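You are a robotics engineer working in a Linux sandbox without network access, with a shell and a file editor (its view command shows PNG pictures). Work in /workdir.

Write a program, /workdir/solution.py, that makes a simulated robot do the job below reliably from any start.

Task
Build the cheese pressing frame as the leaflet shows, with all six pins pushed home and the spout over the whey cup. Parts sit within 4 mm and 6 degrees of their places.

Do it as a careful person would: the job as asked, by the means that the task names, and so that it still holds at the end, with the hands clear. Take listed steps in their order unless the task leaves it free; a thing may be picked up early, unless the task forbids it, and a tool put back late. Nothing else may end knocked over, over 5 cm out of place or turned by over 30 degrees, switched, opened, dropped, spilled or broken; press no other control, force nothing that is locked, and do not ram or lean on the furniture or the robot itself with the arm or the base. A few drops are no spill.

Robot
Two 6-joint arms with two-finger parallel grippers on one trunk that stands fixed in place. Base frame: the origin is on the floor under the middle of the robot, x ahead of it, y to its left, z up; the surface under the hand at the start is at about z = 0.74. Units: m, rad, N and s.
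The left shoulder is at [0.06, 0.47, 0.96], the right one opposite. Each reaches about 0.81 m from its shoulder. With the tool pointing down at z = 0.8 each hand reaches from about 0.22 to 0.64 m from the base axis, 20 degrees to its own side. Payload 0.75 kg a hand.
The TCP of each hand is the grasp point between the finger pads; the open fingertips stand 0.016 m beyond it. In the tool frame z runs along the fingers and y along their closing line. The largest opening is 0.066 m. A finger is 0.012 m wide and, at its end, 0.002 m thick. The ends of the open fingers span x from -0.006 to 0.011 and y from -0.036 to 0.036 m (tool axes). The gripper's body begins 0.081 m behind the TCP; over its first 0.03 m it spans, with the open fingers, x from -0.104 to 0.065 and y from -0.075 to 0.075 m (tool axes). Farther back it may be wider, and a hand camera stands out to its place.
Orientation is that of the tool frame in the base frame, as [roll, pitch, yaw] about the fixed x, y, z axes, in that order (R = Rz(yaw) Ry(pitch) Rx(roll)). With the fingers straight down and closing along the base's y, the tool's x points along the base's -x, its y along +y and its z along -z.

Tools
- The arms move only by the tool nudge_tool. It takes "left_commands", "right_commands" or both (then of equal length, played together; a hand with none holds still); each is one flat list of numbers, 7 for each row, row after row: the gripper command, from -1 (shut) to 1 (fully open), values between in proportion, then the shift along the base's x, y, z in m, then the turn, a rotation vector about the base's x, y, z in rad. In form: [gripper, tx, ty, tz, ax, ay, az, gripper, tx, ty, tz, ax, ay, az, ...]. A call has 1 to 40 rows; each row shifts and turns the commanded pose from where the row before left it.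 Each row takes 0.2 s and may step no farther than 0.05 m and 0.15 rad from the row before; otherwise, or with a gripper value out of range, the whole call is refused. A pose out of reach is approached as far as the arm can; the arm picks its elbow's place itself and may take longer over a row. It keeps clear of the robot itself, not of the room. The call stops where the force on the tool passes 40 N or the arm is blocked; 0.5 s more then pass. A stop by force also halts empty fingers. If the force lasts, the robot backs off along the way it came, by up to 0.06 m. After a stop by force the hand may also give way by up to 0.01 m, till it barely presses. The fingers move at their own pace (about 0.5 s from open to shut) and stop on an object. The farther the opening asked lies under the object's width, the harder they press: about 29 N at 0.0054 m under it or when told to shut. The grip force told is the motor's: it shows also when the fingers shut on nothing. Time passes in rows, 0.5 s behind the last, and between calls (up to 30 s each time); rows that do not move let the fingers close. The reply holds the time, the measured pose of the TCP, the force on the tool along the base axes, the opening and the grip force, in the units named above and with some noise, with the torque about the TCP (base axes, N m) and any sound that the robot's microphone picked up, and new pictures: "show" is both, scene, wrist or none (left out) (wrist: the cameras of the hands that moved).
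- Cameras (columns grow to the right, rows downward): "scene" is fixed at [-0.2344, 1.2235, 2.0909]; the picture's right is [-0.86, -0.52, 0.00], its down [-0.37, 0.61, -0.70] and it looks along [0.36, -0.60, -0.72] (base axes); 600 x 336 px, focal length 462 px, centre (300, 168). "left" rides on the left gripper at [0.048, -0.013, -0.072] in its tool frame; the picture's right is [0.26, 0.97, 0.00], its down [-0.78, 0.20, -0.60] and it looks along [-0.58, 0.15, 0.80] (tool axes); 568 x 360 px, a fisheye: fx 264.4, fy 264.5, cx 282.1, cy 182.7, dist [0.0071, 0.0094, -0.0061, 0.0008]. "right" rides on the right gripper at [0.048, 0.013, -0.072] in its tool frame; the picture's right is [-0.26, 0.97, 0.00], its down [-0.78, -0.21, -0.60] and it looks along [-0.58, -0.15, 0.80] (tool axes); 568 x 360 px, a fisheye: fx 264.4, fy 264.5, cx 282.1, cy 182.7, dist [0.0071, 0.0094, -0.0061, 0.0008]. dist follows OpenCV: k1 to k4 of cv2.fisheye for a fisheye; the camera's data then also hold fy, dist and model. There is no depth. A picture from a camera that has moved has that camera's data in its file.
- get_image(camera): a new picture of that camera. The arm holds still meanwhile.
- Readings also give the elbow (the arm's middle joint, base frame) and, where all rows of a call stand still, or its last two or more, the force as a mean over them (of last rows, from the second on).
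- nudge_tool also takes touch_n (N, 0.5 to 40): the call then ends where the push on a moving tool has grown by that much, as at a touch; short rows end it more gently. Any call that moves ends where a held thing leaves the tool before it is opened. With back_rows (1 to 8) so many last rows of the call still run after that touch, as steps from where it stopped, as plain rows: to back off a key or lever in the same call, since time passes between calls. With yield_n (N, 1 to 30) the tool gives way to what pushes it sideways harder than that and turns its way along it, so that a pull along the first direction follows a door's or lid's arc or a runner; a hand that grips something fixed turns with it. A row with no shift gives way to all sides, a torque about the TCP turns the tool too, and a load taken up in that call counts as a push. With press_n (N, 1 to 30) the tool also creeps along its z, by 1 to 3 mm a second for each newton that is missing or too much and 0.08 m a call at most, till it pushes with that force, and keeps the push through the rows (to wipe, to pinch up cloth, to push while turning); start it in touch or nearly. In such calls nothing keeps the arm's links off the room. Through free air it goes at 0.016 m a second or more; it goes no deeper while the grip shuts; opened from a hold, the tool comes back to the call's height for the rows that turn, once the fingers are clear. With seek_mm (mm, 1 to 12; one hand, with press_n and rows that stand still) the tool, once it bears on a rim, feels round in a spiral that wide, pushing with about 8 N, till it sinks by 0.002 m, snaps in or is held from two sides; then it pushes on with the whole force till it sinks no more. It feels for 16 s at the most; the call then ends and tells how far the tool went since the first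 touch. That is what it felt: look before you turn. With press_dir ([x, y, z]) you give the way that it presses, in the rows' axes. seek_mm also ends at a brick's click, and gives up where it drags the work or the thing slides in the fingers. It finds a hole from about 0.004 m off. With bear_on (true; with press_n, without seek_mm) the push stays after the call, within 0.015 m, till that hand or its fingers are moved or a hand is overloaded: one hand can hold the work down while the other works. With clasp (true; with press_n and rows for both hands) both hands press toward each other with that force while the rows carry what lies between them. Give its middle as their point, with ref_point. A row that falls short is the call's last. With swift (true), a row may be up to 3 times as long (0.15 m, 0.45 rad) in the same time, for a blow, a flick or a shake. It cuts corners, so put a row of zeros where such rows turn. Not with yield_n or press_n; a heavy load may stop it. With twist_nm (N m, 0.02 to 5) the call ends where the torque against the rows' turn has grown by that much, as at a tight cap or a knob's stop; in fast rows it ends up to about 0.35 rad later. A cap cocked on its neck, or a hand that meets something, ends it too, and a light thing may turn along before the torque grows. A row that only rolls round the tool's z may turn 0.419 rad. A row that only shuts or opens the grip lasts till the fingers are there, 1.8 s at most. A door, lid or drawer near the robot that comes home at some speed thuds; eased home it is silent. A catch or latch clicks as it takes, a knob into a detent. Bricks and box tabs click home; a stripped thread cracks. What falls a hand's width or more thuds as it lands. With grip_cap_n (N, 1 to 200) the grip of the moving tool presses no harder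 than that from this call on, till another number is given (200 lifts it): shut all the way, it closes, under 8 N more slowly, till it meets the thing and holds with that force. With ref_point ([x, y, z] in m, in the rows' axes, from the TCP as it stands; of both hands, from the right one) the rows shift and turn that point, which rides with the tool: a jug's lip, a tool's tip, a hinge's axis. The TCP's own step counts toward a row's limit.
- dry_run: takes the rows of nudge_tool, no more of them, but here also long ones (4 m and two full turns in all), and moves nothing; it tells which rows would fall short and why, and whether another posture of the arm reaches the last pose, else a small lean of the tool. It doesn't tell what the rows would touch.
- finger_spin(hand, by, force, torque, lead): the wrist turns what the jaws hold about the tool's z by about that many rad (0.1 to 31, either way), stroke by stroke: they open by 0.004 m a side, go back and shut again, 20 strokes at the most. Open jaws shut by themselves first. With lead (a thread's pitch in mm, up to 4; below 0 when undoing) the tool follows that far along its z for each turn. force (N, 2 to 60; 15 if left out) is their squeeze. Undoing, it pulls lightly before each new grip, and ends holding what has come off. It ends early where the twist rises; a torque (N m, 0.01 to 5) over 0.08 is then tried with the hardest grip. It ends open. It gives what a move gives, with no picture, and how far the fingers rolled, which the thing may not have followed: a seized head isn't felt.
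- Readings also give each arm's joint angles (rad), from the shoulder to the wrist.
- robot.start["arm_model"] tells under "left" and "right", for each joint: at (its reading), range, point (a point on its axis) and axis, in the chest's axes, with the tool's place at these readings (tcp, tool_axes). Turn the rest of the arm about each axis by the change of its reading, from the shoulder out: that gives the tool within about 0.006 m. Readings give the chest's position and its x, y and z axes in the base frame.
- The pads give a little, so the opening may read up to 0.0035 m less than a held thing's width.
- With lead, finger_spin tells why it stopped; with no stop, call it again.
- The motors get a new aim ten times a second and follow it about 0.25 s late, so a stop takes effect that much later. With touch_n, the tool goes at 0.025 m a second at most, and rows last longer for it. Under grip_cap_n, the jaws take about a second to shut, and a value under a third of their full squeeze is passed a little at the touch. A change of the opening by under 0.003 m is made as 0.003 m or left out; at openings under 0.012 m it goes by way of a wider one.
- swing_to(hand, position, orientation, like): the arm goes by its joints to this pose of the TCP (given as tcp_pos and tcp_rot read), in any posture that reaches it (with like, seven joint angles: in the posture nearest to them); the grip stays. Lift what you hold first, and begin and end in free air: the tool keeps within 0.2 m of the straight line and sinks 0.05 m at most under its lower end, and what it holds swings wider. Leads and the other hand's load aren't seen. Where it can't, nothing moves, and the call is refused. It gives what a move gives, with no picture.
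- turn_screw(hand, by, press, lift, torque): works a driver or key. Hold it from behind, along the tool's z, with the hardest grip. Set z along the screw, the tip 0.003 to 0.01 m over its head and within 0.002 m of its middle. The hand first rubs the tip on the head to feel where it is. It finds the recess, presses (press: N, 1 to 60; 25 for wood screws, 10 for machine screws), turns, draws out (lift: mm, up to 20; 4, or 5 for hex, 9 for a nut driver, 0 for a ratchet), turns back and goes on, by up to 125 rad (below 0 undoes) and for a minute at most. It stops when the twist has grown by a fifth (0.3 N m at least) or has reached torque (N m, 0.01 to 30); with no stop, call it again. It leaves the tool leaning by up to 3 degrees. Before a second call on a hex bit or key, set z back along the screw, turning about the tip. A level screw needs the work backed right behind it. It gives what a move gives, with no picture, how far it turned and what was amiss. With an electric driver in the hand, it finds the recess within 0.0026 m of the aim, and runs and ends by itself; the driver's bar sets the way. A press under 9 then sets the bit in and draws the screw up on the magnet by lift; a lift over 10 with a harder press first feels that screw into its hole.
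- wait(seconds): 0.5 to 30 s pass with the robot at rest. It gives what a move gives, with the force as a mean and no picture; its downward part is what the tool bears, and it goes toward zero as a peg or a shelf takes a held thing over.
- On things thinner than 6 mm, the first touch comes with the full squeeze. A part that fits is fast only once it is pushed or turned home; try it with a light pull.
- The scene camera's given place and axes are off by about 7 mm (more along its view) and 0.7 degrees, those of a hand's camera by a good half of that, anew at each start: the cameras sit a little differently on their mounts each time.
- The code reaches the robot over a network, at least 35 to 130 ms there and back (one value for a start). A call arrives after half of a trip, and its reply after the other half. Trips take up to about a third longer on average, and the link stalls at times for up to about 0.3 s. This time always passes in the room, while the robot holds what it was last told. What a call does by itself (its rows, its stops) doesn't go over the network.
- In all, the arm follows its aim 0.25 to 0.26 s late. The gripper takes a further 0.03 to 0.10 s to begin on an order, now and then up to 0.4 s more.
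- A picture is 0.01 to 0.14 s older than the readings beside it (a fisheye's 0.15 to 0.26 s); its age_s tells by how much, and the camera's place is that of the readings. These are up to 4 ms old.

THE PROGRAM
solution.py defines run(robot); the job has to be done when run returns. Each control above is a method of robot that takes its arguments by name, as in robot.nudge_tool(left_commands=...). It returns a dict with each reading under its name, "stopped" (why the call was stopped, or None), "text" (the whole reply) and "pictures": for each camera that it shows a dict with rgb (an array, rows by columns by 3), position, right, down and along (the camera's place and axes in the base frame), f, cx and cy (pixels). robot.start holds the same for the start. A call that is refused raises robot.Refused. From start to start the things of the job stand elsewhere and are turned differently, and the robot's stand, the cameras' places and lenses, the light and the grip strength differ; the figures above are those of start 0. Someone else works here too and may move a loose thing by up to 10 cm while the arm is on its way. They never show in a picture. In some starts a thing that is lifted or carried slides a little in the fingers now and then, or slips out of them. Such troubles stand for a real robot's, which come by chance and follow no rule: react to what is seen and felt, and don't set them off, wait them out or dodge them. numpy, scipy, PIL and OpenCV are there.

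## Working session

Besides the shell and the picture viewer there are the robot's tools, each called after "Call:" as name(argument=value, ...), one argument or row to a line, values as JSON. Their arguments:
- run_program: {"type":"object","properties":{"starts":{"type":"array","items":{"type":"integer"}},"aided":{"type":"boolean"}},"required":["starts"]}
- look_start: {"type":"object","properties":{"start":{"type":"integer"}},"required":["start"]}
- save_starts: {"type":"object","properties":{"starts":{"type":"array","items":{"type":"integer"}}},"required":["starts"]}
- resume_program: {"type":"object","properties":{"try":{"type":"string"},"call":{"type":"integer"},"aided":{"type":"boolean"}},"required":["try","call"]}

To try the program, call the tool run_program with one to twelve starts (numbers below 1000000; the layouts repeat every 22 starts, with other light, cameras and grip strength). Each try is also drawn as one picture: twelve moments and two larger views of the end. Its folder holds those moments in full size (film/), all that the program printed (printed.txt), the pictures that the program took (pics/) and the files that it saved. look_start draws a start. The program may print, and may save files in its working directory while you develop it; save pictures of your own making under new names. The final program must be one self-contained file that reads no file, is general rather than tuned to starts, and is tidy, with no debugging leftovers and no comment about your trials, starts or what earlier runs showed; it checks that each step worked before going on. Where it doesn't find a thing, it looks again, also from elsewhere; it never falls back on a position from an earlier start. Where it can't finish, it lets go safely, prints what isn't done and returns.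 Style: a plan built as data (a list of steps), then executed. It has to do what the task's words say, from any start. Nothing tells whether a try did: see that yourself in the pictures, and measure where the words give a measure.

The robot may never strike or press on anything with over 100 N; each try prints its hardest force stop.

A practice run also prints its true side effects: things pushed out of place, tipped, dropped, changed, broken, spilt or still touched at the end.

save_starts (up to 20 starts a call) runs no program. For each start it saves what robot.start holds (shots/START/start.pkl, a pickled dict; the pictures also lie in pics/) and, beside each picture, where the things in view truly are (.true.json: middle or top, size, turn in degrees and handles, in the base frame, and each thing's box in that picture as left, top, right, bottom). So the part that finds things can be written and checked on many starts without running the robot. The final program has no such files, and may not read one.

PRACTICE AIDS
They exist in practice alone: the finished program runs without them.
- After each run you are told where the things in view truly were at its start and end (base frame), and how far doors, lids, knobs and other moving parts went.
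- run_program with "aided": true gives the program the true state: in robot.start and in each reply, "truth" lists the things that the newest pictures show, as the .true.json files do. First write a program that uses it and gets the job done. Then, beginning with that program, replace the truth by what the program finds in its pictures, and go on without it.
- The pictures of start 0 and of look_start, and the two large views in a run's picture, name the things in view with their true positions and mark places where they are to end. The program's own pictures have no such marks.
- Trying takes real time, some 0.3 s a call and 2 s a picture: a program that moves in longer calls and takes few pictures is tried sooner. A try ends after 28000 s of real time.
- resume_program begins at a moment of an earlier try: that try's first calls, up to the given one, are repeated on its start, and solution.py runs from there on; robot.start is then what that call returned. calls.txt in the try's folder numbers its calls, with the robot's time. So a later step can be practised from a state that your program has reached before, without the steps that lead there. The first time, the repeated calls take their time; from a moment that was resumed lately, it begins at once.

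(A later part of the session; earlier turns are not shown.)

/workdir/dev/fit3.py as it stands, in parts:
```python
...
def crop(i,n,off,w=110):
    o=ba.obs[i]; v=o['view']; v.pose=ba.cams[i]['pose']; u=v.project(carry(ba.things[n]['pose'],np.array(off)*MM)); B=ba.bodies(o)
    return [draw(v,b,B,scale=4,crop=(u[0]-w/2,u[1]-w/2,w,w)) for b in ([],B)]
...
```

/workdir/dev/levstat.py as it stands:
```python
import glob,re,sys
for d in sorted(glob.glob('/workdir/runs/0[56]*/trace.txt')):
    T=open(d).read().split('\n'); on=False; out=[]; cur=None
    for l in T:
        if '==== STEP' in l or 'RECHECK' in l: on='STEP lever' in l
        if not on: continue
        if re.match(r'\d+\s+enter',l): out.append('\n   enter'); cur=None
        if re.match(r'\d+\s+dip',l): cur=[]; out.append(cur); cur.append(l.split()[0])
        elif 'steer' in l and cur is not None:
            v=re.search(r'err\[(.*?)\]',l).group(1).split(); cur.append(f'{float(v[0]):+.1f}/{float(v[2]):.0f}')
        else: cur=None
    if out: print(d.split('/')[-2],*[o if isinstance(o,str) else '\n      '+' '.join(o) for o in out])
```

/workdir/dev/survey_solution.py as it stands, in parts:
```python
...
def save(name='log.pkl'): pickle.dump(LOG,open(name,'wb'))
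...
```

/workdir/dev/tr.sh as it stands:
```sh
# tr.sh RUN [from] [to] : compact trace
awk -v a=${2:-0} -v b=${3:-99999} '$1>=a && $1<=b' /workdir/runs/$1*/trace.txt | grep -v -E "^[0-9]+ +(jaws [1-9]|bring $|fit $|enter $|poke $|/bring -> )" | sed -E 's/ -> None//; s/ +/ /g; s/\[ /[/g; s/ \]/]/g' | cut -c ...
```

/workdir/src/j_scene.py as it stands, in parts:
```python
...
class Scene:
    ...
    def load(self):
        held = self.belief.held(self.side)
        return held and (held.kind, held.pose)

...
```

View /workdir/runs/066_start104/film.png

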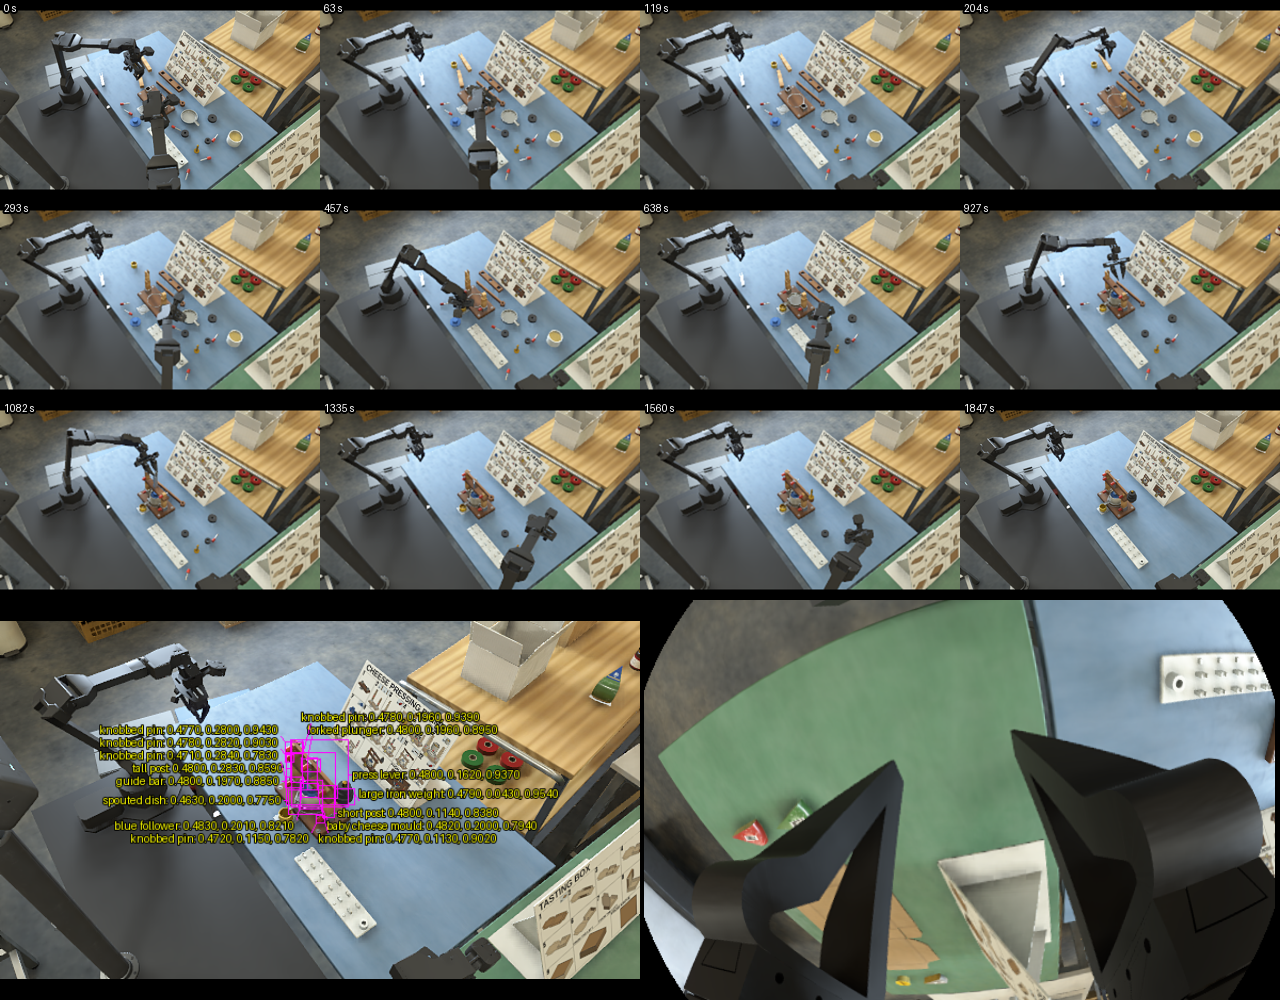

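```bash
cd /workdir && bash dev/tr.sh 066_start104 227 262 | cut -c1-170; echo ...; bash dev/tr.sh 066_start104 | grep -E "review|SETBACK|poke|STEP (mid|small|large)" | tail -32 | cut -c1-120; python dev/levstat.py | tail -6
```

```text
227 look l 9 dtool [-0.1 -0. -0.2]
227 review -> True off[-0.8 -0.6 2.4] rot[-0.2 -0.5 -0.] h2.4
227 ==== STEP dish call 227
227 next_move dish -> move dish 3.5 via [51. 54.5 74.] 
227 take dish left c0.5+0.8 w4 gap24 z[-43 -43 -80] x[56 56 -60] at[-30 38 27]
229 travel_to err[-0.4 -0.9 0.1 0.1 -0. -0.1]
231 look l 8 dtool [0.4 0.2 -0.7]
233 glide err[0.3 0.1 0.2 -0. 0.2 0.2]
234 look l 6 dtool [0.1 0.1 0.4]
235 glide err[0.3 0.5 0.5 -0.2 0.1 0.]
236 steer err[0.6 0.3 0. -0.2 -0.1 -0.]
237 steer err[0.4 0.4 -0.6 -0.2 -0.1 -0.]
238 jaws 0.0m 2.8
239 glide err[-1.6 1. -2.5 0.4 0.4 -0.2]
240 look l 5 held:True dtool [0.3 0.1 -1.5] dheld [0.8 0.2 -1.3 -1. -0.1 -1.]
240 put dish [51. 54.5 74.]
243 travel_to err[2. 0.9 0.8 -0.2 -0.1 0.1]
244 look l 4 held:True dtool [0.2 -0.1 -0.2] dheld [0. 0.1 0.4 0.2 -0.1 -0.1]
245 glide err[-0.5 -0.3 -0.5 -0.1 0.1 -0.1]
246 push 0.7N err[0.2 -0. 0.3 -0.1 0. -0.]
249 glide err[1.8 -0.3 1.4 0.2 -0.3 -0.2]
250 look l 6 dtool [0.2 0.4 0.7]
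250 ==== STEP dish call 250
250 next_move dish -> move dish 0.5 
250 take dish left c0.0+0.0 w4 gap24 z[-10 -18 -98] x[-49 -85 21] at[45 -19 26]
252 travel_to err[2.4 0.2 2.7 0.3 -0.6 0.1]
254 look l 2 dtool [-0.4 0.2 0.3]
256 glide err[-4.3 -1.3 -3.4 -0.4 1. 0.1]
257 look l 2 dtool [0.1 0.2 0.3]
258 glide err[2.3 0.3 2. -0.1 -0.3 0.]
259 steer err[-0.4 -0.2 -1.8 -0.1 -0.7 -0.]
260 steer err[-1.1 -0.4 -1.8 -0.1 -0.6 -0.1]
261 steer err[-1.2 -0.4 -2.5 -0.2 -0.4 -0.2]
262 jaws 0.0m 9.8
...
489 review -> True off[-3.5 -0.7 0.2] rot[-0. -2.2 0.2] h3.6
504 /poke -> left 
507 review -> True off[-0.6 0.5 -0.3] rot[-0. -1.8 0.4] h0.6
538 review -> True off[-1.4 1.1 -0.5] rot[-0. -2.1 0.9] h1.4
552 /poke -> left 
555 review -> True off[-0.2 0.2 -0.3] rot[0. -2.6 -0.6] h0.2
586 review -> True off[-0.2 0.9 -0.1] rot[-0.6 -0. 0.6] h-0.1
631 review -> True off[0.2 0.6 0.5] rot[-1.2 0.5 -0.] h-1.0
706 review -> True off[-0. -0.3 -0.1] rot[0. -2.2 0.1] h0.1
715 review -> True off[0. -1.3 -0.9] rot[0.7 -0.1 0.2] h-0.0
772 review -> True off[-1. 0.4 -0.1] rot[-0.4 -2.7 0.3] h1.0
802 review -> True off[-1. -0.6 0.6] rot[1.3 -1.6 -0.] h0.7
802 ==== STEP large weight call 802
818 ==== STEP large weight call 818
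835 ==== STEP large weight call 835
867 review -> True off[0. 0. -0.8] rot[-0.7 0.8 0.] h-0.8
867 ==== STEP middling weight call 867
901 review -> True off[0.1 -0.2 -1.2] rot[-0.7 0.6 0.] h-1.2
901 ==== STEP small weight call 901
932 review -> True off[0.3 0.1 0.1] rot[-0.8 0.7 0.] h0.0
935 review -> True off[-1. 0.6 -0.2] rot[-0.2 -3.1 -0.9] h1.1
937 review -> True off[-4.8 -0.6 0.1] rot[-0. -1.2 0.7] h4.8
951 /poke -> left 
954 review -> True off[-4. 0.2 -0.1] rot[0. -1.9 0.5] h4.0
969 /poke -> left 
972 review -> True off[-1.5 0.1 -0.2] rot[-0. -0.9 0.9] h1.5
974 review -> True off[-1.2 1. -0.8] rot[0. -2.6 -0.1] h1.2
976 review -> True off[-0.8 -0.2 0.2] rot[-0. -2.6 0.4] h0.8
978 review -> True off[-1. -0.7 0.5] rot[-0. -1.9 0.8] h1.0
981 review -> True off[-2.2 0.2 -0.1] rot[0. -2.8 -0.8] h2.2
994 /poke -> left 
999 review -> True off[-0.5 0.2 0.1] rot[0. -1.8 -0.2] h0.5
      742 -0.2/2 -0.2/0 -0.4/1 -0.2/-0
066_start104 
   enter 
      609 +0.6/1 +0.5/2 +0.2/2 
   enter 
      618 +0.3/1 +0.1/-0 +0.4/0 +0.7/1
```

Call:
run_program(
  starts=[66,111,57],
)

```text
start 66: the program ran to its end; ended at 2069 s after 1072 calls; force stops 0; side effects: none; picture: runs/067_start66/film.png
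truly, at the start (base frame, m): tall post middle [0.635, 0.468, 0.753], turned 73.0 degrees; short post middle [0.543, 0.527, 0.753], turned 86.0 degrees; spouted dish middle [0.581, -0.124, 0.754], turned -11.0 degrees; baby cheese mould middle [0.631, -0.345, 0.77], turned -77.0 degrees; blue follower middle [0.457, -0.01, 0.755], turned -85.0 degrees; guide bar middle [0.437, 0.454, 0.749], turned -80.0 degrees; forked plunger middle [0.335, 0.548, 0.75], turned -122.0 degrees; press lever middle [0.61, 0.177, 0.751], turned -105.0 degrees; weight peg middle [0.397, -0.353, 0.78], turned 82.0 degrees; knobbed pin middle [0.287, 0.0, 0.755], turned -89.0 degrees; knobbed pin middle [0.329, 0.238, 0.748], turned 38.0 degrees; knobbed pin middle [0.399, -0.244, 0.748], turned -2.0 degrees; knobbed pin middle [0.447, -0.211, 0.748], turned -70.0 degrees; knobbed pin middle [0.429, -0.284, 0.748], turned -7.0 degrees; knobbed pin middle [0.481, -0.338, 0.748], turned 39.0 degrees; large iron weight middle [0.443, -0.127, 0.748], turned 128.0 degrees
truly, at the end (base frame, m): tall post middle [0.48, 0.233, 0.859], turned 90.0 degrees; short post middle [0.48, 0.064, 0.838], turned 90.0 degrees; spouted dish middle [0.462, 0.15, 0.775], turned -90.0 degrees; baby cheese mould middle [0.48, 0.15, 0.794], turned -35.0 degrees; blue follower middle [0.481, 0.151, 0.821], turned -87.0 degrees; guide bar middle [0.48, 0.147, 0.885], turned 90.0 degrees; forked plunger middle [0.481, 0.146, 0.895], turned 90.0 degrees; press lever middle [0.48, 0.111, 0.937], turned -90.0 degrees; weight peg middle [0.48, -0.008, 0.967], turned 15.0 degrees; knobbed pin middle [0.478, 0.232, 0.903], turned -92.0 degrees; knobbed pin middle [0.471, 0.235, 0.783], turned -89.0 degrees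; knobbed pin middle [0.477, 0.063, 0.902], turned 91.0 degrees; knobbed pin middle [0.472, 0.064, 0.782], turned -88.0 degrees; knobbed pin middle [0.477, 0.23, 0.943], turned -90.0 degrees; knobbed pin middle [0.479, 0.144, 0.939], turned -62.0 degrees; large iron weight middle [0.48, -0.008, 0.954], turned 87.0 degrees
tall post: the tall post is not where it was
dish: the left arm was stopped: stopped in row 4 (left hand): the held thing left the tool; the commanded pose is now the measured one
calls 1072 pics 240 real 2090 s, in calls 1893 s; shortpost@54 tallpost@86 tallpost@90 rightsock@128 leftsocke@163 cup@200 dish@236 dish@257 dish@278 dish@301 dish@319 dish@355 mould@395 mould@418 follower@450 guidebar@481 rightbarp@531 leftbarpi@570 leftbarpi@596 plunger@647 lever@679 lever@702 pivotpin@749 pivotpin@774 pivotpin@797 plungerpi@841 peg@875 largeweig@909 middlingw@944 smallweig@977 recheck@1007

start 111: the program ran to its end; ended at 1902 s after 1004 calls; force stops 0; side effects: none; picture: runs/067_start111/film.png
truly, at the start (base frame, m): tall post middle [0.704, 0.388, 0.753], turned 70.0 degrees; short post middle [0.56, 0.424, 0.753], turned 92.0 degrees; spouted dish middle [0.646, -0.185, 0.754], turned 2.0 degrees; baby cheese mould middle [0.778, -0.271, 0.77], turned 171.0 degrees; blue follower middle [0.429, 0.159, 0.755], turned -9.0 degrees; guide bar middle [0.5, 0.421, 0.749], turned -95.0 degrees; forked plunger middle [0.438, 0.38, 0.75], turned -98.0 degrees; press lever middle [0.627, 0.161, 0.751], turned 146.0 degrees; weight peg middle [0.349, -0.424, 0.78], turned -137.0 degrees; knobbed pin middle [0.558, -0.145, 0.748], turned 11.0 degrees; knobbed pin middle [0.353, -0.29, 0.748], turned -180.0 degrees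; knobbed pin middle [0.355, -0.009, 0.748], turned -62.0 degrees; knobbed pin middle [0.557, -0.426, 0.748], turned -148.0 degrees; knobbed pin middle [0.502, -0.287, 0.748], turned 169.0 degrees; knobbed pin middle [0.615, -0.423, 0.748], turned -164.0 degrees; large iron weight middle [0.531, -0.234, 0.748], turned -76.0 degrees
truly, at the end (base frame, m): tall post middle [0.53, 0.133, 0.859], turned 90.0 degrees; short post middle [0.53, -0.036, 0.838], turned 90.0 degrees; spouted dish middle [0.513, 0.05, 0.775], turned -90.0 degrees; baby cheese mould middle [0.532, 0.049, 0.794], turned -17.0 degrees; blue follower middle [0.533, 0.049, 0.821], turned -35.0 degrees; guide bar middle [0.53, 0.048, 0.885], turned -90.0 degrees; forked plunger middle [0.531, 0.048, 0.895], turned 90.0 degrees; press lever middle [0.53, 0.012, 0.937], turned -90.0 degrees; weight peg middle [0.53, -0.107, 0.967], turned 149.0 degrees; knobbed pin middle [0.528, 0.132, 0.903], turned -89.0 degrees; knobbed pin middle [0.529, 0.046, 0.939], turned -87.0 degrees; knobbed pin middle [0.521, 0.135, 0.783], turned -90.0 degrees; knobbed pin middle [0.522, -0.036, 0.782], turned -90.0 degrees; knobbed pin middle [0.527, 0.13, 0.943], turned -89.0 degrees; knobbed pin middle [0.527, -0.037, 0.902], turned -91.0 degrees; large iron weight middle [0.53, -0.107, 0.954], turned -140.0 degrees
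calls 1004 pics 229 real 1922 s, in calls 1768 s; shortpost@62 tallpost@95 tallpost@116 rightsock@147 leftsocke@181 cup@217 dish@248 dish@272 mould@305 mould@330 follower@358 guidebar@387 rightbarp@434 leftbarpi@492 leftbarpi@514 plunger@568 lever@599 lever@625 pivotpin@686 pivotpin@710 pivotpin@729 plungerpi@786 peg@820 largeweig@852 middlingw@884 smallweig@919 recheck@950

start 57: the program ran to its end; ended at 1710 s after 921 calls; force stops 0; side effects: none; picture: runs/067_start57/film.png
truly, at the start (base frame, m): tall post middle [0.602, 0.302, 0.753], turned 87.0 degrees; short post middle [0.529, 0.287, 0.753], turned 72.0 degrees; spouted dish middle [0.543, -0.315, 0.754], turned 88.0 degrees; baby cheese mould middle [0.588, -0.477, 0.77], turned 3.0 degrees; blue follower middle [0.261, -0.126, 0.755], turned -110.0 degrees; guide bar middle [0.389, 0.315, 0.749], turned 115.0 degrees; forked plunger middle [0.28, 0.316, 0.75], turned -88.0 degrees; press lever middle [0.553, 0.055, 0.751], turned -67.0 degrees; weight peg middle [0.37, -0.312, 0.78], turned 164.0 degrees; knobbed pin middle [0.604, -0.155, 0.748], turned -121.0 degrees; knobbed pin middle [0.382, -0.257, 0.748], turned -60.0 degrees; knobbed pin middle [0.327, 0.026, 0.748], turned 131.0 degrees; knobbed pin middle [0.419, -0.383, 0.748], turned -127.0 degrees; knobbed pin middle [0.375, -0.599, 0.748], turned 70.0 degrees; knobbed pin middle [0.4, -0.468, 0.748], turned -59.0 degrees; large iron weight middle [0.314, -0.576, 0.748], turned -84.0 degrees
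truly, at the end (base frame, m): tall post middle [0.431, 0.033, 0.859], turned 90.0 degrees; short post middle [0.43, -0.136, 0.838], turned 90.0 degrees; spouted dish middle [0.411, -0.049, 0.775], turned -90.0 degrees; baby cheese mould middle [0.429, -0.049, 0.794], turned 105.0 degrees; blue follower middle [0.429, -0.048, 0.821], turned -4.0 degrees; guide bar middle [0.431, -0.051, 0.885], turned 90.0 degrees; forked plunger middle [0.432, -0.052, 0.895], turned 90.0 degrees; press lever middle [0.432, -0.087, 0.937], turned -89.0 degrees; knobbed pin middle [0.421, 0.035, 0.783], turned -89.0 degrees; knobbed pin middle [0.428, 0.032, 0.903], turned -89.0 degrees; knobbed pin middle [0.427, 0.03, 0.942], turned -89.0 degrees; knobbed pin middle [0.428, -0.137, 0.902], turned -91.0 degrees; knobbed pin middle [0.43, -0.053, 0.939], turned -90.0 degrees; knobbed pin middle [0.421, -0.135, 0.782], turned -91.0 degrees; large iron weight middle [0.433, -0.205, 0.954], turned -116.0 degrees; middling iron weight middle [0.433, -0.205, 0.97], turned 28.0 degrees
cup: the cup is not where it was
calls 921 pics 224 real 1742 s, in calls 1588 s; shortpost@87 tallpost@119 rightsock@150 leftsocke@186 cup@231 cup@237 dish@279 mould@312 follower@339 guidebar@370 rightbarp@422 leftbarpi@456 leftbarpi@477 plunger@528 lever@563 pivotpin@621 pivotpin@643 pivotpin@669 plungerpi@713 peg@749 largeweig@777 middlingw@809 smallweig@839 recheck@869
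```

```bash
cd /workdir && python - <<'E'
from PIL import Image
ims=[Image.open(f'runs/067_start{s}/film.png') for s in (66,111,57)]
W=Image.new('RGB',(1280,3*250))
import glob
for i,s in enumerate((66,111,57)):
    im=ims[i]; W.paste(im.crop((960,400,1280,600)).resize((400,250)),(0,250*i)); W.paste(im.crop((0,620,640,980)).resize((444,250)),(400,250*i)); W.paste(im.crop((640,400,960,600)).resize((400,250)),(850,250*i))
W.save('v/a.png')
E
for s in 66 111 57; do echo == $s; bash dev/tr.sh 067_start$s | sed -n '/STEP peg/,$p' | grep -E "review|SETBACK|poke" | cut -c1-100; done; bash dev/tr.sh 067_start66 257 360 | grep -v -E "steer|glide|push" | cut -c1-150
```

```text
== 66
909 review -> True off[-0.2 -1.1 0.7] rot[1. -0.1 0.] h0.8
944 review -> True off[0. -0.7 -1.2] rot[0.2 0.3 0.] h-1.1
977 review -> True off[-0. -0.2 -0.3] rot[-0. 0.2 0.] h-0.3
1007 review -> True off[0.5 -0. -0.3] rot[-0.6 0.9 0.] h-0.3
1010 review -> True off[-1.5 -0.3 0.6] rot[-0.1 -3.6 -0.8] h1.6
1012 review -> True off[-3.4 -0.6 0.3] rot[-0. -1.8 0.3] h3.4
1026 /poke -> left 
1029 review -> True off[-2. -0. -0.1] rot[-0. -1.5 0.5] h2.0
1031 review -> True off[0.5 0.6 -0.6] rot[0. -2.9 -0.8] h-0.4
1033 review -> True off[-6.7 -0.2 0.1] rot[-0. -3.1 0.6] h6.8
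1048 /poke -> left 
1051 review -> True off[-0.8 -0. -0.1] rot[-0. -2.4 0.3] h0.8
1053 review -> True off[-0.9 -0.3 0.3] rot[-0. -1.3 1.1] h0.9
1055 review -> True off[-1.8 -0.2 0.2] rot[-0. -2.8 -0.] h1.9
1068 /poke -> left 
1071 review -> True off[-0.3 -0.2 0.] rot[-0. -2.4 0.4] h0.3
== 111
852 review -> True off[-0.7 -0.8 2.2] rot[0.6 -0.6 -0.] h2.3
884 review -> True off[0.2 -0.4 -4.7] rot[0.1 -0.1 -0.] h-4.7
919 review -> True off[-0.5 0.3 -2.1] rot[-0.1 -0.7 -0.] h-2.1
950 review -> True off[0. -0.3 -0.7] rot[0. -0.1 -0.] h-0.7
953 review -> True off[-1.2 0.1 0.] rot[-0.1 -3.4 -1.3] h1.3
955 review -> True off[-2.6 -0.4 0.1] rot[0. -1.6 1.2] h2.7
969 /poke -> left 
972 review -> True off[0.2 0.2 -0.2] rot[0. -1.7 0.6] h-0.2
974 review -> True off[-0.4 0.3 -0.6] rot[0. -1.9 -0.3] h0.4
979 review -> True off[-0.7 -0.6 -0.3] rot[0. -2.2 -0.5] h0.8
983 review -> True off[-0.5 -0.1 0.1] rot[0. -2.1 0.3] h0.5
986 review -> True off[-2.3 -0.1 -0.] rot[0. -2.4 0.] h2.3
1000 /poke -> right 
1003 review -> True off[-0.4 -0.2 -0.1] rot[0. -2.6 0.1] h0.5
== 57
777 review -> True off[0.2 -0. 3.] rot[0.2 -0.6 -0.] h3.0
809 review -> True off[-0.6 -0.3 -3.2] rot[0.5 -0.7 -0.] h-3.2
839 review -> True off[-0.4 0.3 -0.5] rot[-0.7 -0.4 -0.] h-0.6
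869 review -> True off[-0.3 -0. -0.8] rot[-0.2 -0.5 -0.] h-0.8
872 review -> True off[-1.5 -0. -0.2] rot[0.1 -3. 0.3] h1.6
875 review -> True off[-2.7 -0.1 0.1] rot[0. -1.4 0.9] h2.7
889 /poke -> left 
892 review -> True off[-2.2 0.2 -0.1] rot[0. -2. 0.9] h2.3
894 review -> True off[-0.2 0.3 -0.4] rot[0. -2.5 -0.2] h0.2
897 review -> True off[-1.1 -0.5 -0.5] rot[0. -2.6 0.5] h1.2
900 review -> True off[-2. -0.3 0.3] rot[-0. -1.7 0.8] h2.0
914 /poke -> left 
917 review -> True off[-2.2 -0.2 0.1] rot[-0. -1.8 1.2] h2.2
920 review -> True off[-1.4 0.4 0.2] rot[0. -2.2 -0.1] h1.5
257 look r 8 dtool [0.2 0.3 -0.2]
257 ==== STEP dish call 257
257 next_move dish -> move large weight 9.4 via [35.5 -40.5 74.] 
257 take large weight right c0.0+0.0 w54 gap66 z[0 21 -98] x[0 98 21] at[0 -5 18]
258 travel_to err[1.3 0.6 -1.5 0.2 -0.1 0.4]
260 look r 8 dtool [0.4 -0.3 0.5]
263 look r 6 dtool [0.2 -0.4 0.1]
267 jaws 0.0m 53.6
269 look r 6 held:True dtool [0.5 0.1 0.2] dheld [-0. -0.1 -0.2 0.4 -0.1 0.1]
269 put large weight [35.5 -40.5 74.]
271 travel_to err[1.2 -0. 1.6 0.1 0.1 0.]
272 look r 5 held:True dtool [1.2 -0.1 1.] dheld [-0.1 -0. 0. 0.2 -0.1 0.1]
278 look r 7 dtool [1. 0.4 0.7]
278 ==== STEP dish call 278
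278 next_move dish -> move dish 6.8 via [44.4 -11.3 74.] 
278 take dish right c0.1+0.1 w4 gap24 z[26 -26 -93] x[-66 66 -37] at[33 35 27]
280 travel_to err[0.4 -0.5 1.1 0.2 -0.1 -0.]
282 look r 6 dtool [-0.2 -0.5 -0.]
285 look r 5 dtool [-0.1 -0.2 -0.]
290 jaws 0.0m 2.7
292 look r 6 held:True dtool [-0.4 0.5 -0.4] dheld [0.6 -0.2 -0.6 0.5 -0.2 1.]
292 put dish [44.4 -11.3 74.]
294 travel_to err[-0.5 -0. 1.1 0. 0.2 -0.2]
295 look r 6 held:True dtool [0.1 -0.1 0.4] dheld [0.2 -0.1 0.4 -0.1 0. 0.1]
301 look r 7 dtool [0.1 -0.6 -0.4]
301 ==== STEP dish call 301
301 next_move dish -> move dish 2.9 via [57.1 61.9 74.] 
301 take dish left c0.0+0.3 w4 gap24 z[16 58 -80] x[-21 -77 -60] at[45 -18 27]
306 travel_to err[1.6 3.9 -5.4 0.7 0.5 0.3]
308 look l 9 dtool [-1. 0.1 -0.2]
311 look l 6 dtool [-0.1 0.4 -0.]
315 jaws 0.0m 2.7
317 look l 4 held:True dtool [-0.5 0. -0.6] dheld [0.2 0.3 -1. 0.2 -0.4 0.8]
317 put dish [57.1 61.9 74.]
318 travel_to !! Setback('the left arm was stopped: stopped in row 4 (left hand): the held thing left the tool; the commanded pose is now the measured
318 /bring !! Setback('the left arm was stopped: stopped in row 4 (left hand): the held thing left the tool; the commanded pose is now the measured on
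318 /put !! Setback('the left arm was stopped: stopped in row 4 (left hand): the held thing left the tool; the commanded pose is now the measured one'
318 SETBACK the left arm was stopped: stopped in row 4 (left hand): the held thing left the tool; the commanded pose is now the measured one
319 jaws 0.0m 0.0
319 ==== STEP dish call 319
330 look r 11 NEW dish dtool [-0.4 0.3 -0.1]
330 next_move dish -> move dish 3.3 via [56. 49.5 74.] 
330 take dish left c0.2+0.7 w4 gap24 z[-25 43 -87] x[-43 75 50] at[-37 -32 24]
334 travel_to err[-3.6 1.5 -0.6 0.1 0.3 -0.1]
336 look l 12 dtool [-1.1 0.4 -0.1]
339 look l 7 dtool [-0.6 -0. 0.2]
343 jaws 0.0m 1.5
345 look l 8 held:True dtool [-0.4 -0.2 -0.1] dheld [-2.1 -0.4 -1.8 -1.1 -0.2 3.2]
345 put dish [56. 49.5 74.]
348 travel_to err[-3.5 -1. -1.3 0. 0.1 -0.3]
349 look l 3 held:True dtool [0.3 0.1 -0.6] dheld [-0.1 -0.3 0. 0.1 0.3 0.3]
355 look l 3 dtool [0.3 0.1 0.1]
355 ==== STEP dish call 355
355 next_move dish -> move dish 0.9 
355 take dish left c0.0+0.0 w4 gap24 z[0 0 -100] x[0 100 0] at[48 -3 26]
357 travel_to err[-1.5 -0.3 1.5 -0.1 -0.1 0.3]
359 look l 7 dtool [0.2 0.3 -0.1]
```

View /workdir/v/a.png

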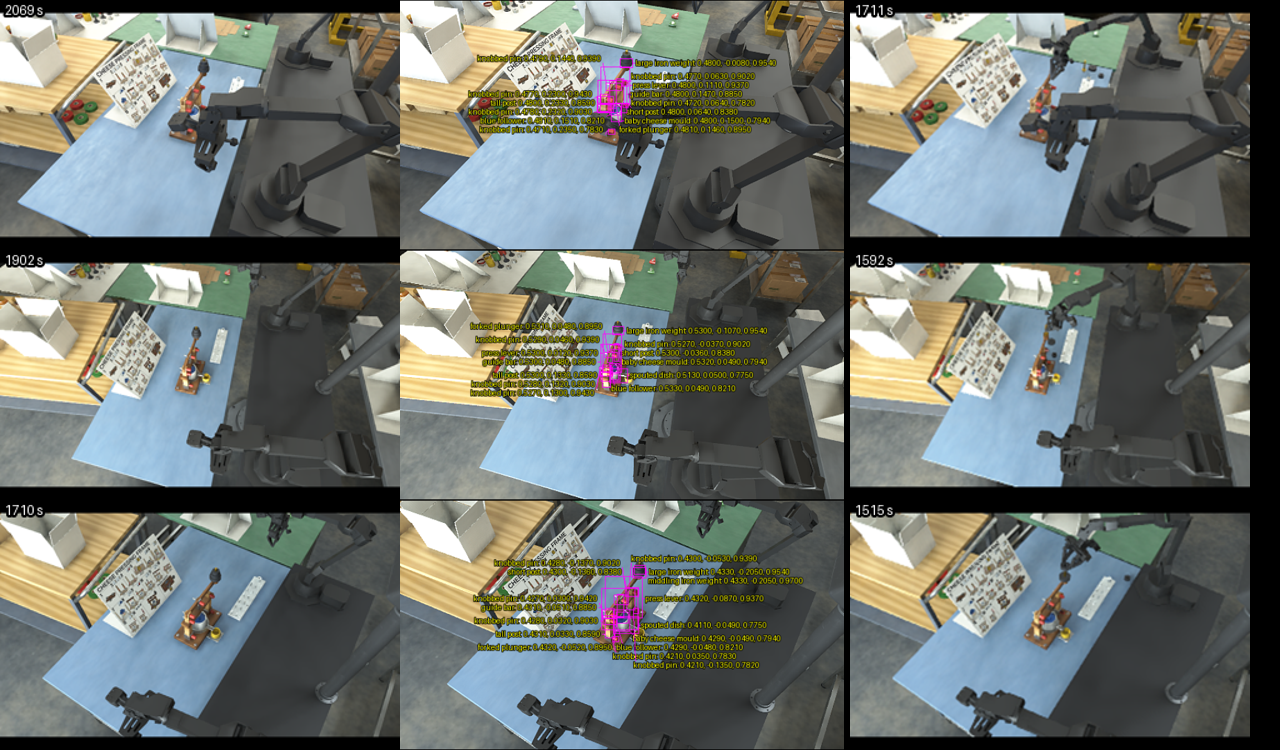

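```bash
cd /workdir; ls start0/pics shots/0/pics 2>/dev/null | head -30; python - <<'E'
import json,glob
f=sorted(glob.glob('/workdir/shots/0/pics/*scene*.true.json'))
d=json.load(open(f[0])); print(type(d), (d.keys() if isinstance(d,dict) else len(d)))
print(json.dumps(d)[:1500])
E
cat dev/lean.py
```

```text
shots/0/pics:
000_left.json
000_left.png
000_left.true.json
000_right.json
000_right.png
000_right.true.json
000_scene.json
000_scene.png
000_scene.true.json

start0/pics:
000_left.json
000_left.png
000_right.json
000_right.png
000_scene.json
000_scene.png
<class 'dict'> dict_keys(['time_s', 'things'])
{"time_s": 0.0, "things": [{"name": "tall post", "centre": [0.635, 0.468, 0.753], "size": [0.026, 0.026, 0.195], "yaw": 73.0, "tilt": 90, "foot_top_z": [0.74, 0.766], "box": [181, 192, 228, 226]}, {"name": "short post", "centre": [0.543, 0.527, 0.753], "size": [0.026, 0.026, 0.155], "yaw": 86.0, "tilt": 90, "foot_top_z": [0.74, 0.766], "box": [197, 213, 231, 247]}, {"name": "spouted dish", "centre": [0.581, -0.124, 0.754], "size": [0.1, 0.136, 0.029], "yaw": -11.0, "tilt": 0, "foot_top_z": [0.74, 0.769], "box": [283, 114, 308, 136]}, {"name": "baby cheese mould", "centre": [0.631, -0.345, 0.77], "size": [0.076, 0.076, 0.06], "yaw": -77.0, "tilt": 0, "foot_top_z": [0.74, 0.8], "box": [304, 83, 315, 100]}, {"name": "blue follower", "centre": [0.457, -0.01, 0.755], "size": [0.067, 0.067, 0.03], "yaw": -85.0, "tilt": 0, "foot_top_z": [0.74, 0.77], "box": [301, 144, 316, 157]}, {"name": "guide bar", "centre": [0.437, 0.454, 0.749], "size": [0.22, 0.038, 0.018], "yaw": -80.0, "tilt": 0, "foot_top_z": [0.74, 0.758], "box": [232, 204, 267, 255]}, {"name": "forked plunger", "centre": [0.335, 0.548, 0.75], "size": [0.02, 0.02, 0.119], "yaw": -122.0, "tilt": 90, "foot_top_z":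 [0.74, 0.76], "box": [242, 249, 276, 270]}, {"name": "press lever", "centre": [0.61, 0.177, 0.751], "size": [0.266, 0.032, 0.021], "yaw": -105.0, "tilt": 0, "foot_top_z": [0.74, 0.761], "box": [228, 146, 279, 183]}, {"name": "weight peg", "centre": [0.397, -0.353, 0.78], "size": [0.03, 0.03, 0.081], "yaw": 82.0, "t
from lg import *
np.set_printoptions(precision=1,suppress=True,linewidth=200,floatmode='fixed')
for r in sys.argv[1:]:
    d=pickle.load(open(glob.glob(f'runs/{r}*/log.pkl')[0],'rb')); L=d['log']; print(r)
    names={e['call']:e['text'].split('STEP ')[-1][:14] for e in L if e['kind']=='say' and '====' in e['text']}
    for c in sorted(d['ck']):
        s=belief_at(L,d['ck'][c]); P=s.parts
        if 'guide bar' not in P: continue
        B=inverse(P['base'].pose); o=''
        for k,pt,nom in (('tall post',(0,0,180.6),(0,85,200.6)),('guide bar',(0,0,0),(0,0,134.8)),('plunger',(0,0,0),(0,0,96)),('plunger',(0,0,104),(0,0,200)),('lever',(0,0,10.8),(0,0,200.6)),('lever',(0,-150.2,10.8),(0,-150.2,200.6))):
            if k in P: o+=f" {k[:4]}{carry(B@s.belief.pose(P[k]),np.array(pt)*MM)*1e3-nom}"
        print(f'{c:4d} {names.get(c,""):14s}',o)
```

```bash
cd /workdir/dev && python lean.py 066_start104 067_start66 067_start111 067_start57 2>&1 | cut -c1-200 | head -70
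```

```text
066_start104
 455 right bar pin   tall[-0.2 -1.3  1.4] guid[ 0.5 -0.4  1.6]
 507 left bar pin c  tall[-0.4 -0.2  1.5] guid[-0.6 -0.3  1.4]
 555 plunger call 5  tall[-0.6  1.3  1.4] guid[-0.7 -0.3  1.3]
 586 lever call 586  tall[-0.7  1.1  1.4] guid[-1.0 -0.5  1.3] plun[-1.2 -0.2  1.3] plun[-1.0  0.8  1.3]
 631 pivot pin call  tall[-0.2  0.7  1.4] guid[-1.0 -0.8  1.3] plun[-0.8 -0.6  0.5] plun[-0.3 -0.6  0.5] leve[ 0.1 -0.6  1.6] leve[ -0.4   1.3 -22.3]
 654 pivot pin call  tall[-0.2  0.7  1.4] guid[-1.0 -0.8  1.3] plun[-0.8 -0.6  0.5] plun[-0.3 -0.6  0.5] leve[ 0.1 -0.6  1.6] leve[ -0.4   1.3 -22.3]
 674 pivot pin call  tall[-0.1  1.1  1.3] guid[-0.9 -1.2  1.3] plun[-0.7 -1.1  0.6] plun[-0.4 -1.2  0.6] leve[1.1 1.6 3.8] leve[ 2.0  1.7 10.6]
 715 plunger pin ca  tall[0.1 0.9 1.2] guid[-0.5 -1.4  1.3] plun[-0.4 -1.2  0.8] plun[ 0.1 -1.1  0.8] leve[ 0.0 -1.4  0.5] leve[ 0.4 -1.3 -1.5]
 738 plunger pin ca  tall[0.1 0.9 1.2] guid[-0.5 -1.4  1.3] plun[-0.4 -1.2  0.8] plun[ 0.1 -1.1  0.8] leve[ 0.0 -1.4  0.5] leve[ 0.4 -1.3 -1.5]
 772 peg call 772    tall[-0.5  0.0  1.1] guid[-0.3 -1.3  1.3] plun[-0.5 -1.1  0.8] plun[-0.8 -0.2  0.8] leve[-0.7 -1.4  0.5] leve[-0.8 -1.3 -1.9]
 802 large weight c  tall[-0.4 -0.1  1.2] guid[ 0.0 -1.6  1.2] plun[-0.3 -1.2  0.6] plun[-0.7 -1.3  0.6] leve[-0.7 -1.5  0.5] leve[-0.8 -1.5 -3.1]
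 818 large weight c  tall[-0.4 -0.1  1.2] guid[ 0.0 -1.6  1.2] plun[-0.3 -1.2  0.6] plun[-0.7 -1.3  0.6] leve[-0.6 -1.5  0.5] leve[-0.8 -1.5 -3.1]
 835 large weight c  tall[-0.4 -0.1  1.2] guid[ 0.0 -1.6  1.2] plun[-0.3 -1.2  0.6] plun[-0.7 -1.3  0.6] leve[-0.7 -1.6  0.5] leve[-0.8 -1.5 -3.1]
 867 middling weigh  tall[-0.0  0.1  1.3] guid[ 0.3 -1.6  1.3] plun[-0.3 -1.1  0.6] plun[-0.5 -2.3  0.6] leve[-0.7 -2.4  0.4] leve[-0.8 -2.2 -6.7]
 901 small weight c  tall[ 0.3 -1.7  1.4] guid[ 0.3 -1.9  1.4] plun[-0.2 -1.4  0.6] plun[-0.3 -4.1  0.5] leve[-0.9 -3.3  0.4] leve[-1.6 -3.1 -7.4]
 932 ==== RECHECK    tall[ 0.9 -0.8  1.5] guid[ 0.4 -1.9  1.5] plun[-0.4 -1.3  0.5] plun[-0.5 -4.8  0.5] leve[-0.9 -4.3  0.3] leve[-1.7 -4.0 -8.8]
 999                 tall[-0.7 -4.2  2.6] guid[-0.4 -2.6  2.0] plun[ 0.2 -1.7  0.7] plun[-0.9 -4.1  0.6] leve[-0.5 -5.0 -0.2] leve[-0.9 -4.8 -8.1]
1001                 tall[-0.7 -4.2  2.6] guid[-0.4 -2.6  2.0] plun[ 0.2 -1.7  0.7] plun[-0.9 -4.1  0.6] leve[-0.5 -5.0 -0.2] leve[-0.9 -4.8 -8.1]
067_start66
 531 right bar pin   tall[-0.3 -1.2  1.9] guid[ 0.1 -1.4  1.0]
 570 left bar pin c  tall[-0.3 -1.1  2.0] guid[ 0.2 -1.7  1.3]
 596 left bar pin c  tall[-0.3 -1.1  2.0] guid[ 0.1 -1.7  1.3]
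 647 plunger call 6  tall[-0.9 -0.2  1.9] guid[-0.4 -1.1  1.4]
 679 lever call 679  tall[-0.9  1.1  2.0] guid[-0.6 -0.9  1.2] plun[-0.5 -0.8  1.8] plun[-0.2  0.5  1.8]
 702 lever call 702  tall[-0.9  1.1  2.0] guid[-0.5 -0.9  1.2] plun[-0.4 -0.8  1.8] plun[-0.2  0.5  1.8]
 749 pivot pin call  tall[-0.6  0.7  2.0] guid[-0.2 -1.1  1.2] plun[ 0.1 -1.0  1.2] plun[ 0.3 -0.8  1.2] leve[ 0.4 -1.4  1.8] leve[  2.3   0.5 -22.1]
 774 pivot pin call  tall[-0.6  0.6  2.0] guid[-0.3 -1.1  1.2] plun[ 0.0 -1.0  1.3] plun[ 0.2 -0.9  1.3] leve[ 0.4 -1.4  1.9] leve[  2.2   0.5 -22.0]
 797 pivot pin call  tall[-0.9  0.7  1.9] guid[-0.1 -1.2  1.2] plun[ 0.1 -1.0  1.3] plun[-0.2 -1.1  1.3] leve[1.6 1.3 5.3] leve[ 2.9  1.5 13.1]
 841 plunger pin ca  tall[-0.8  0.7  1.7] guid[-0.0 -1.2  1.3] plun[ 0.3 -1.0  1.3] plun[-0.6 -1.1  1.3] leve[-0.6 -1.3  0.9] leve[ 0.9 -1.2 -2.1]
 875 peg call 875    tall[-0.7 -0.5  1.6] guid[-0.1 -1.4  1.2] plun[ 0.6 -1.5  1.2] plun[-0.3 -2.0  1.2] leve[-0.6 -0.6  0.4] leve[ 0.4 -0.6 -1.8]
 909 large weight c  tall[-0.7 -0.9  1.6] guid[-0.0 -1.5  1.2] plun[ 0.6 -1.4  1.1] plun[-0.2 -2.6  1.1] leve[-0.5 -1.2  0.1] leve[ 0.7 -1.1 -2.9]
 944 middling weigh  tall[-0.1 -1.2  1.7] guid[ 0.0 -1.7  1.2] plun[ 0.5 -1.3  1.1] plun[-0.3 -3.3  1.1] leve[-0.5 -1.7 -0.1] leve[-0.4 -1.6 -4.8]
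 977 small weight c  tall[ 0.8 -2.2  1.8] guid[ 0.7 -2.0  1.4] plun[ 0.3 -0.6  1.0] plun[-0.3 -4.2  1.0] leve[-0.2 -3.3 -0.4] leve[-0.7 -3.1 -8.5]
1007 ==== RECHECK    tall[ 1.0 -1.6  1.9] guid[ 0.8 -1.9  1.5] plun[ 0.3 -0.6  1.0] plun[-0.2 -4.7  0.9] leve[-0.1 -3.7 -0.5] leve[-0.5 -3.4 -9.4]
1071                 tall[-1.0 -3.2  2.6] guid[-0.1 -2.6  1.9] plun[ 0.4 -1.0  1.0] plun[-0.6 -4.2  1.0] leve[-0.3 -5.0 -0.4] leve[-0.9 -4.8 -7.5]
1072                 tall[-1.0 -3.2  2.6] guid[-0.1 -2.6  1.9] plun[ 0.4 -1.0  1.0] plun[-0.6 -4.2  1.0] leve[-0.3 -5.0 -0.4] leve[-0.9 -4.8 -7.5]
067_start111
 434 right bar pin   tall[ 0.2 -1.2  1.7] guid[ 0.1 -0.4  0.6]
 492 left bar pin c  tall[-0.2  0.5  1.7] guid[-0.3 -0.0  1.3]
 514 left bar pin c  tall[0.3 0.4 1.7] guid[-0.3  0.1  1.3]
 568 plunger call 5  tall[-0.4  1.1  1.6] guid[-0.5  0.4  1.3]
 599 lever call 599  tall[-0.4  1.1  1.6] guid[-0.5  0.4  1.2] plun[0.2 0.7 1.9] plun[0.1 2.7 1.9]
 625 lever call 625  tall[-0.4  1.2  1.5] guid[-0.5  0.4  1.2] plun[0.2 0.8 1.9] plun[0.1 2.8 1.9]
 686 pivot pin call  tall[0.5 0.2 1.6] guid[0.2 0.5 1.4] plun[1.1 0.6 1.5] plun[0.6 0.7 1.5] leve[ 0.7 -2.5  1.6] leve[  2.8  -0.6 -22.5]
 710 pivot pin call  tall[0.4 0.3 1.6] guid[0.2 0.5 1.4] plun[1.1 0.6 1.5] plun[0.6 0.7 1.5] leve[ 0.7 -2.5  1.6] leve[  2.7  -0.6 -22.4]
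 729 pivot pin call  tall[0.2 0.6 1.5] guid[0.1 0.1 1.3] plun[1.0 0.5 1.5] plun[0.2 0.4 1.5] leve[0.3 1.3 6.4] leve[ 0.7  1.5 14.8]
 786 plunger pin ca  tall[-0.4  1.3  1.5] guid[-0.3  0.3  1.4] plun[0.9 0.4 1.2] plun[0.0 0.6 1.2] leve[-0.1 -0.3  0.9] leve[ 1.8 -0.3 -1.7]
 820 peg call 820    tall[-0.4  0.2  1.4] guid[-0.1  0.4  1.4] plun[0.8 0.5 1.1] plun[-0.2  0.1  1.1] leve[-0.6  0.2  0.5] leve[-0.0  0.2 -1.7]
 852 large weight c  tall[-1.0  0.1  1.3] guid[-0.1  0.3  1.4] plun[0.7 0.4 1.0] plun[ 0.1 -0.7  1.0] leve[-0.4 -0.3  0.3] leve[ 1.1 -0.3 -2.7]
 884 middling weigh  tall[0.1 0.4 1.4] guid[0.2 0.5 1.3] plun[0.4 0.4 0.9] plun[-0.2 -2.0  0.9] leve[-0.3 -1.1  0.2] leve[ 1.1 -0.9 -6.1]
 919 small weight c  tall[0.3 0.2 1.4] guid[0.2 0.3 1.3] plun[0.3 0.4 0.9] plun[ 0.1 -2.0  0.8] leve[-0.3 -1.4  0.1] leve[ 0.9 -1.2 -7.3]
 950 ==== RECHECK    tall[ 0.1 -0.0  1.4] guid[0.1 0.1 1.3] plun[0.2 0.3 0.9] plun[-0.1 -3.0  0.8] leve[-0.4 -1.7  0.1] leve[ 1.0 -1.5 -8.0]
1003                 tall[-0.1 -3.1  2.3] guid[ 0.3 -0.4  1.8] plun[0.9 0.2 0.6] plun[ 0.3 -3.3  0.6] leve[ 0.0 -3.1 -0.2] leve[ 0.4 -2.8 -8.3]
1004                 tall[-0.1 -3.1  2.3] guid[ 0.3 -0.4  1.8] plun[0.9 0.2 0.6] plun[ 0.3 -3.3  0.6] leve[ 0.0 -3.1 -0.2] leve[ 0.4 -2.8 -8.3]
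067_start57
 422 right bar pin   tall[-0.4  0.1  1.7] guid[0.2 1.5 1.0]
 456 left bar pin c  tall[-0.3 -0.1  1.7] guid[0.3 1.3 1.2]
 477 left bar pin c  tall[-0.4 -0.0  1.7] guid[0.2 1.3 1.2]
 528 plunger call 5  tall[-0.1 -0.6  1.6] guid[-0.5  0.7  1.2]
 563 lever call 563  tall[-0.3 -0.8  1.6] guid[-0.5  0.7  1.3] plun[0.1 1.1 1.9] plun[-0.4  2.9  1.8]
 621 pivot pin call  tall[-0.1  0.9  1.6] guid[-0.6  0.3  1.3] plun[0.2 0.7 1.4] plun[-0.7  0.8  1.4] leve[-0.7 -3.9  1.5] leve[  0.5  -1.9 -22.8]
 643 pivot pin call  tall[-0.5  1.1  1.6] guid[-0.6  0.3  1.4] plun[0.2 0.7 1.4] plun[-0.7  0.8  1.4] leve[-0.7 -3.8  1.5] leve[  0.5  -1.8 -22.8]
 669 pivot pin call  tall[-0.6  0.8  1.6] guid[-0.2  0.2  1.4] plun[0.5 0.6 1.0] plun[0.1 0.4 1.0] leve[1.2 1.7 4.7] leve[ 3.7  1.9 11.2]
 713 plunger pin ca  tall[0.1 1.1 1.4] guid[0.3 0.4 1.4] plun[0.9 0.6 0.8] plun[1.2 0.5 0.8] leve[ 1.3 -0.1  0.4] leve[ 3.5 -0.1 -1.4]
 749 peg call 749    tall[-0.4  0.4  1.3] guid[0.6 0.3 1.4] plun[0.7 0.5 0.8] plun[1.0 0.0 0.8] leve[ 1.3 -0.4  0.1] leve[ 3.9 -0.4 -2.1]
 777 large weight c  tall[-0.2  0.5  1.3] guid[0.7 0.4 1.3] plun[0.8 0.6 0.8] plun[1.1 0.1 0.8] leve[ 1.6 -0.1 -0.2] leve[ 3.8 -0.1 -3.2]
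 809 middling weigh  tall[-0.1  0.5  1.3] guid[0.8 0.8 1.3] plun[0.8 0.6 0.8] plun[1.1 0.2 0.8] leve[ 1.8  0.1 -0.3] leve[ 4.6  0.2 -4.1]
 839 small weight c  tall[-0.2  1.4  1.3] guid[0.8 0.6 1.3] plun[0.6 0.6 0.7] plun[ 0.9 -1.3  0.7] leve[ 1.3 -0.1 -0.4] leve[ 5.5  0.1 -4.9]
 869 ==== RECHECK    tall[ 0.1 -0.8  1.3] guid[0.9 0.3 1.3] plun[0.6 0.5 0.7] plun[ 0.9 -2.3  0.7] leve[ 1.1 -0.3 -0.5] leve[ 4.6 -0.2 -5.1]
```

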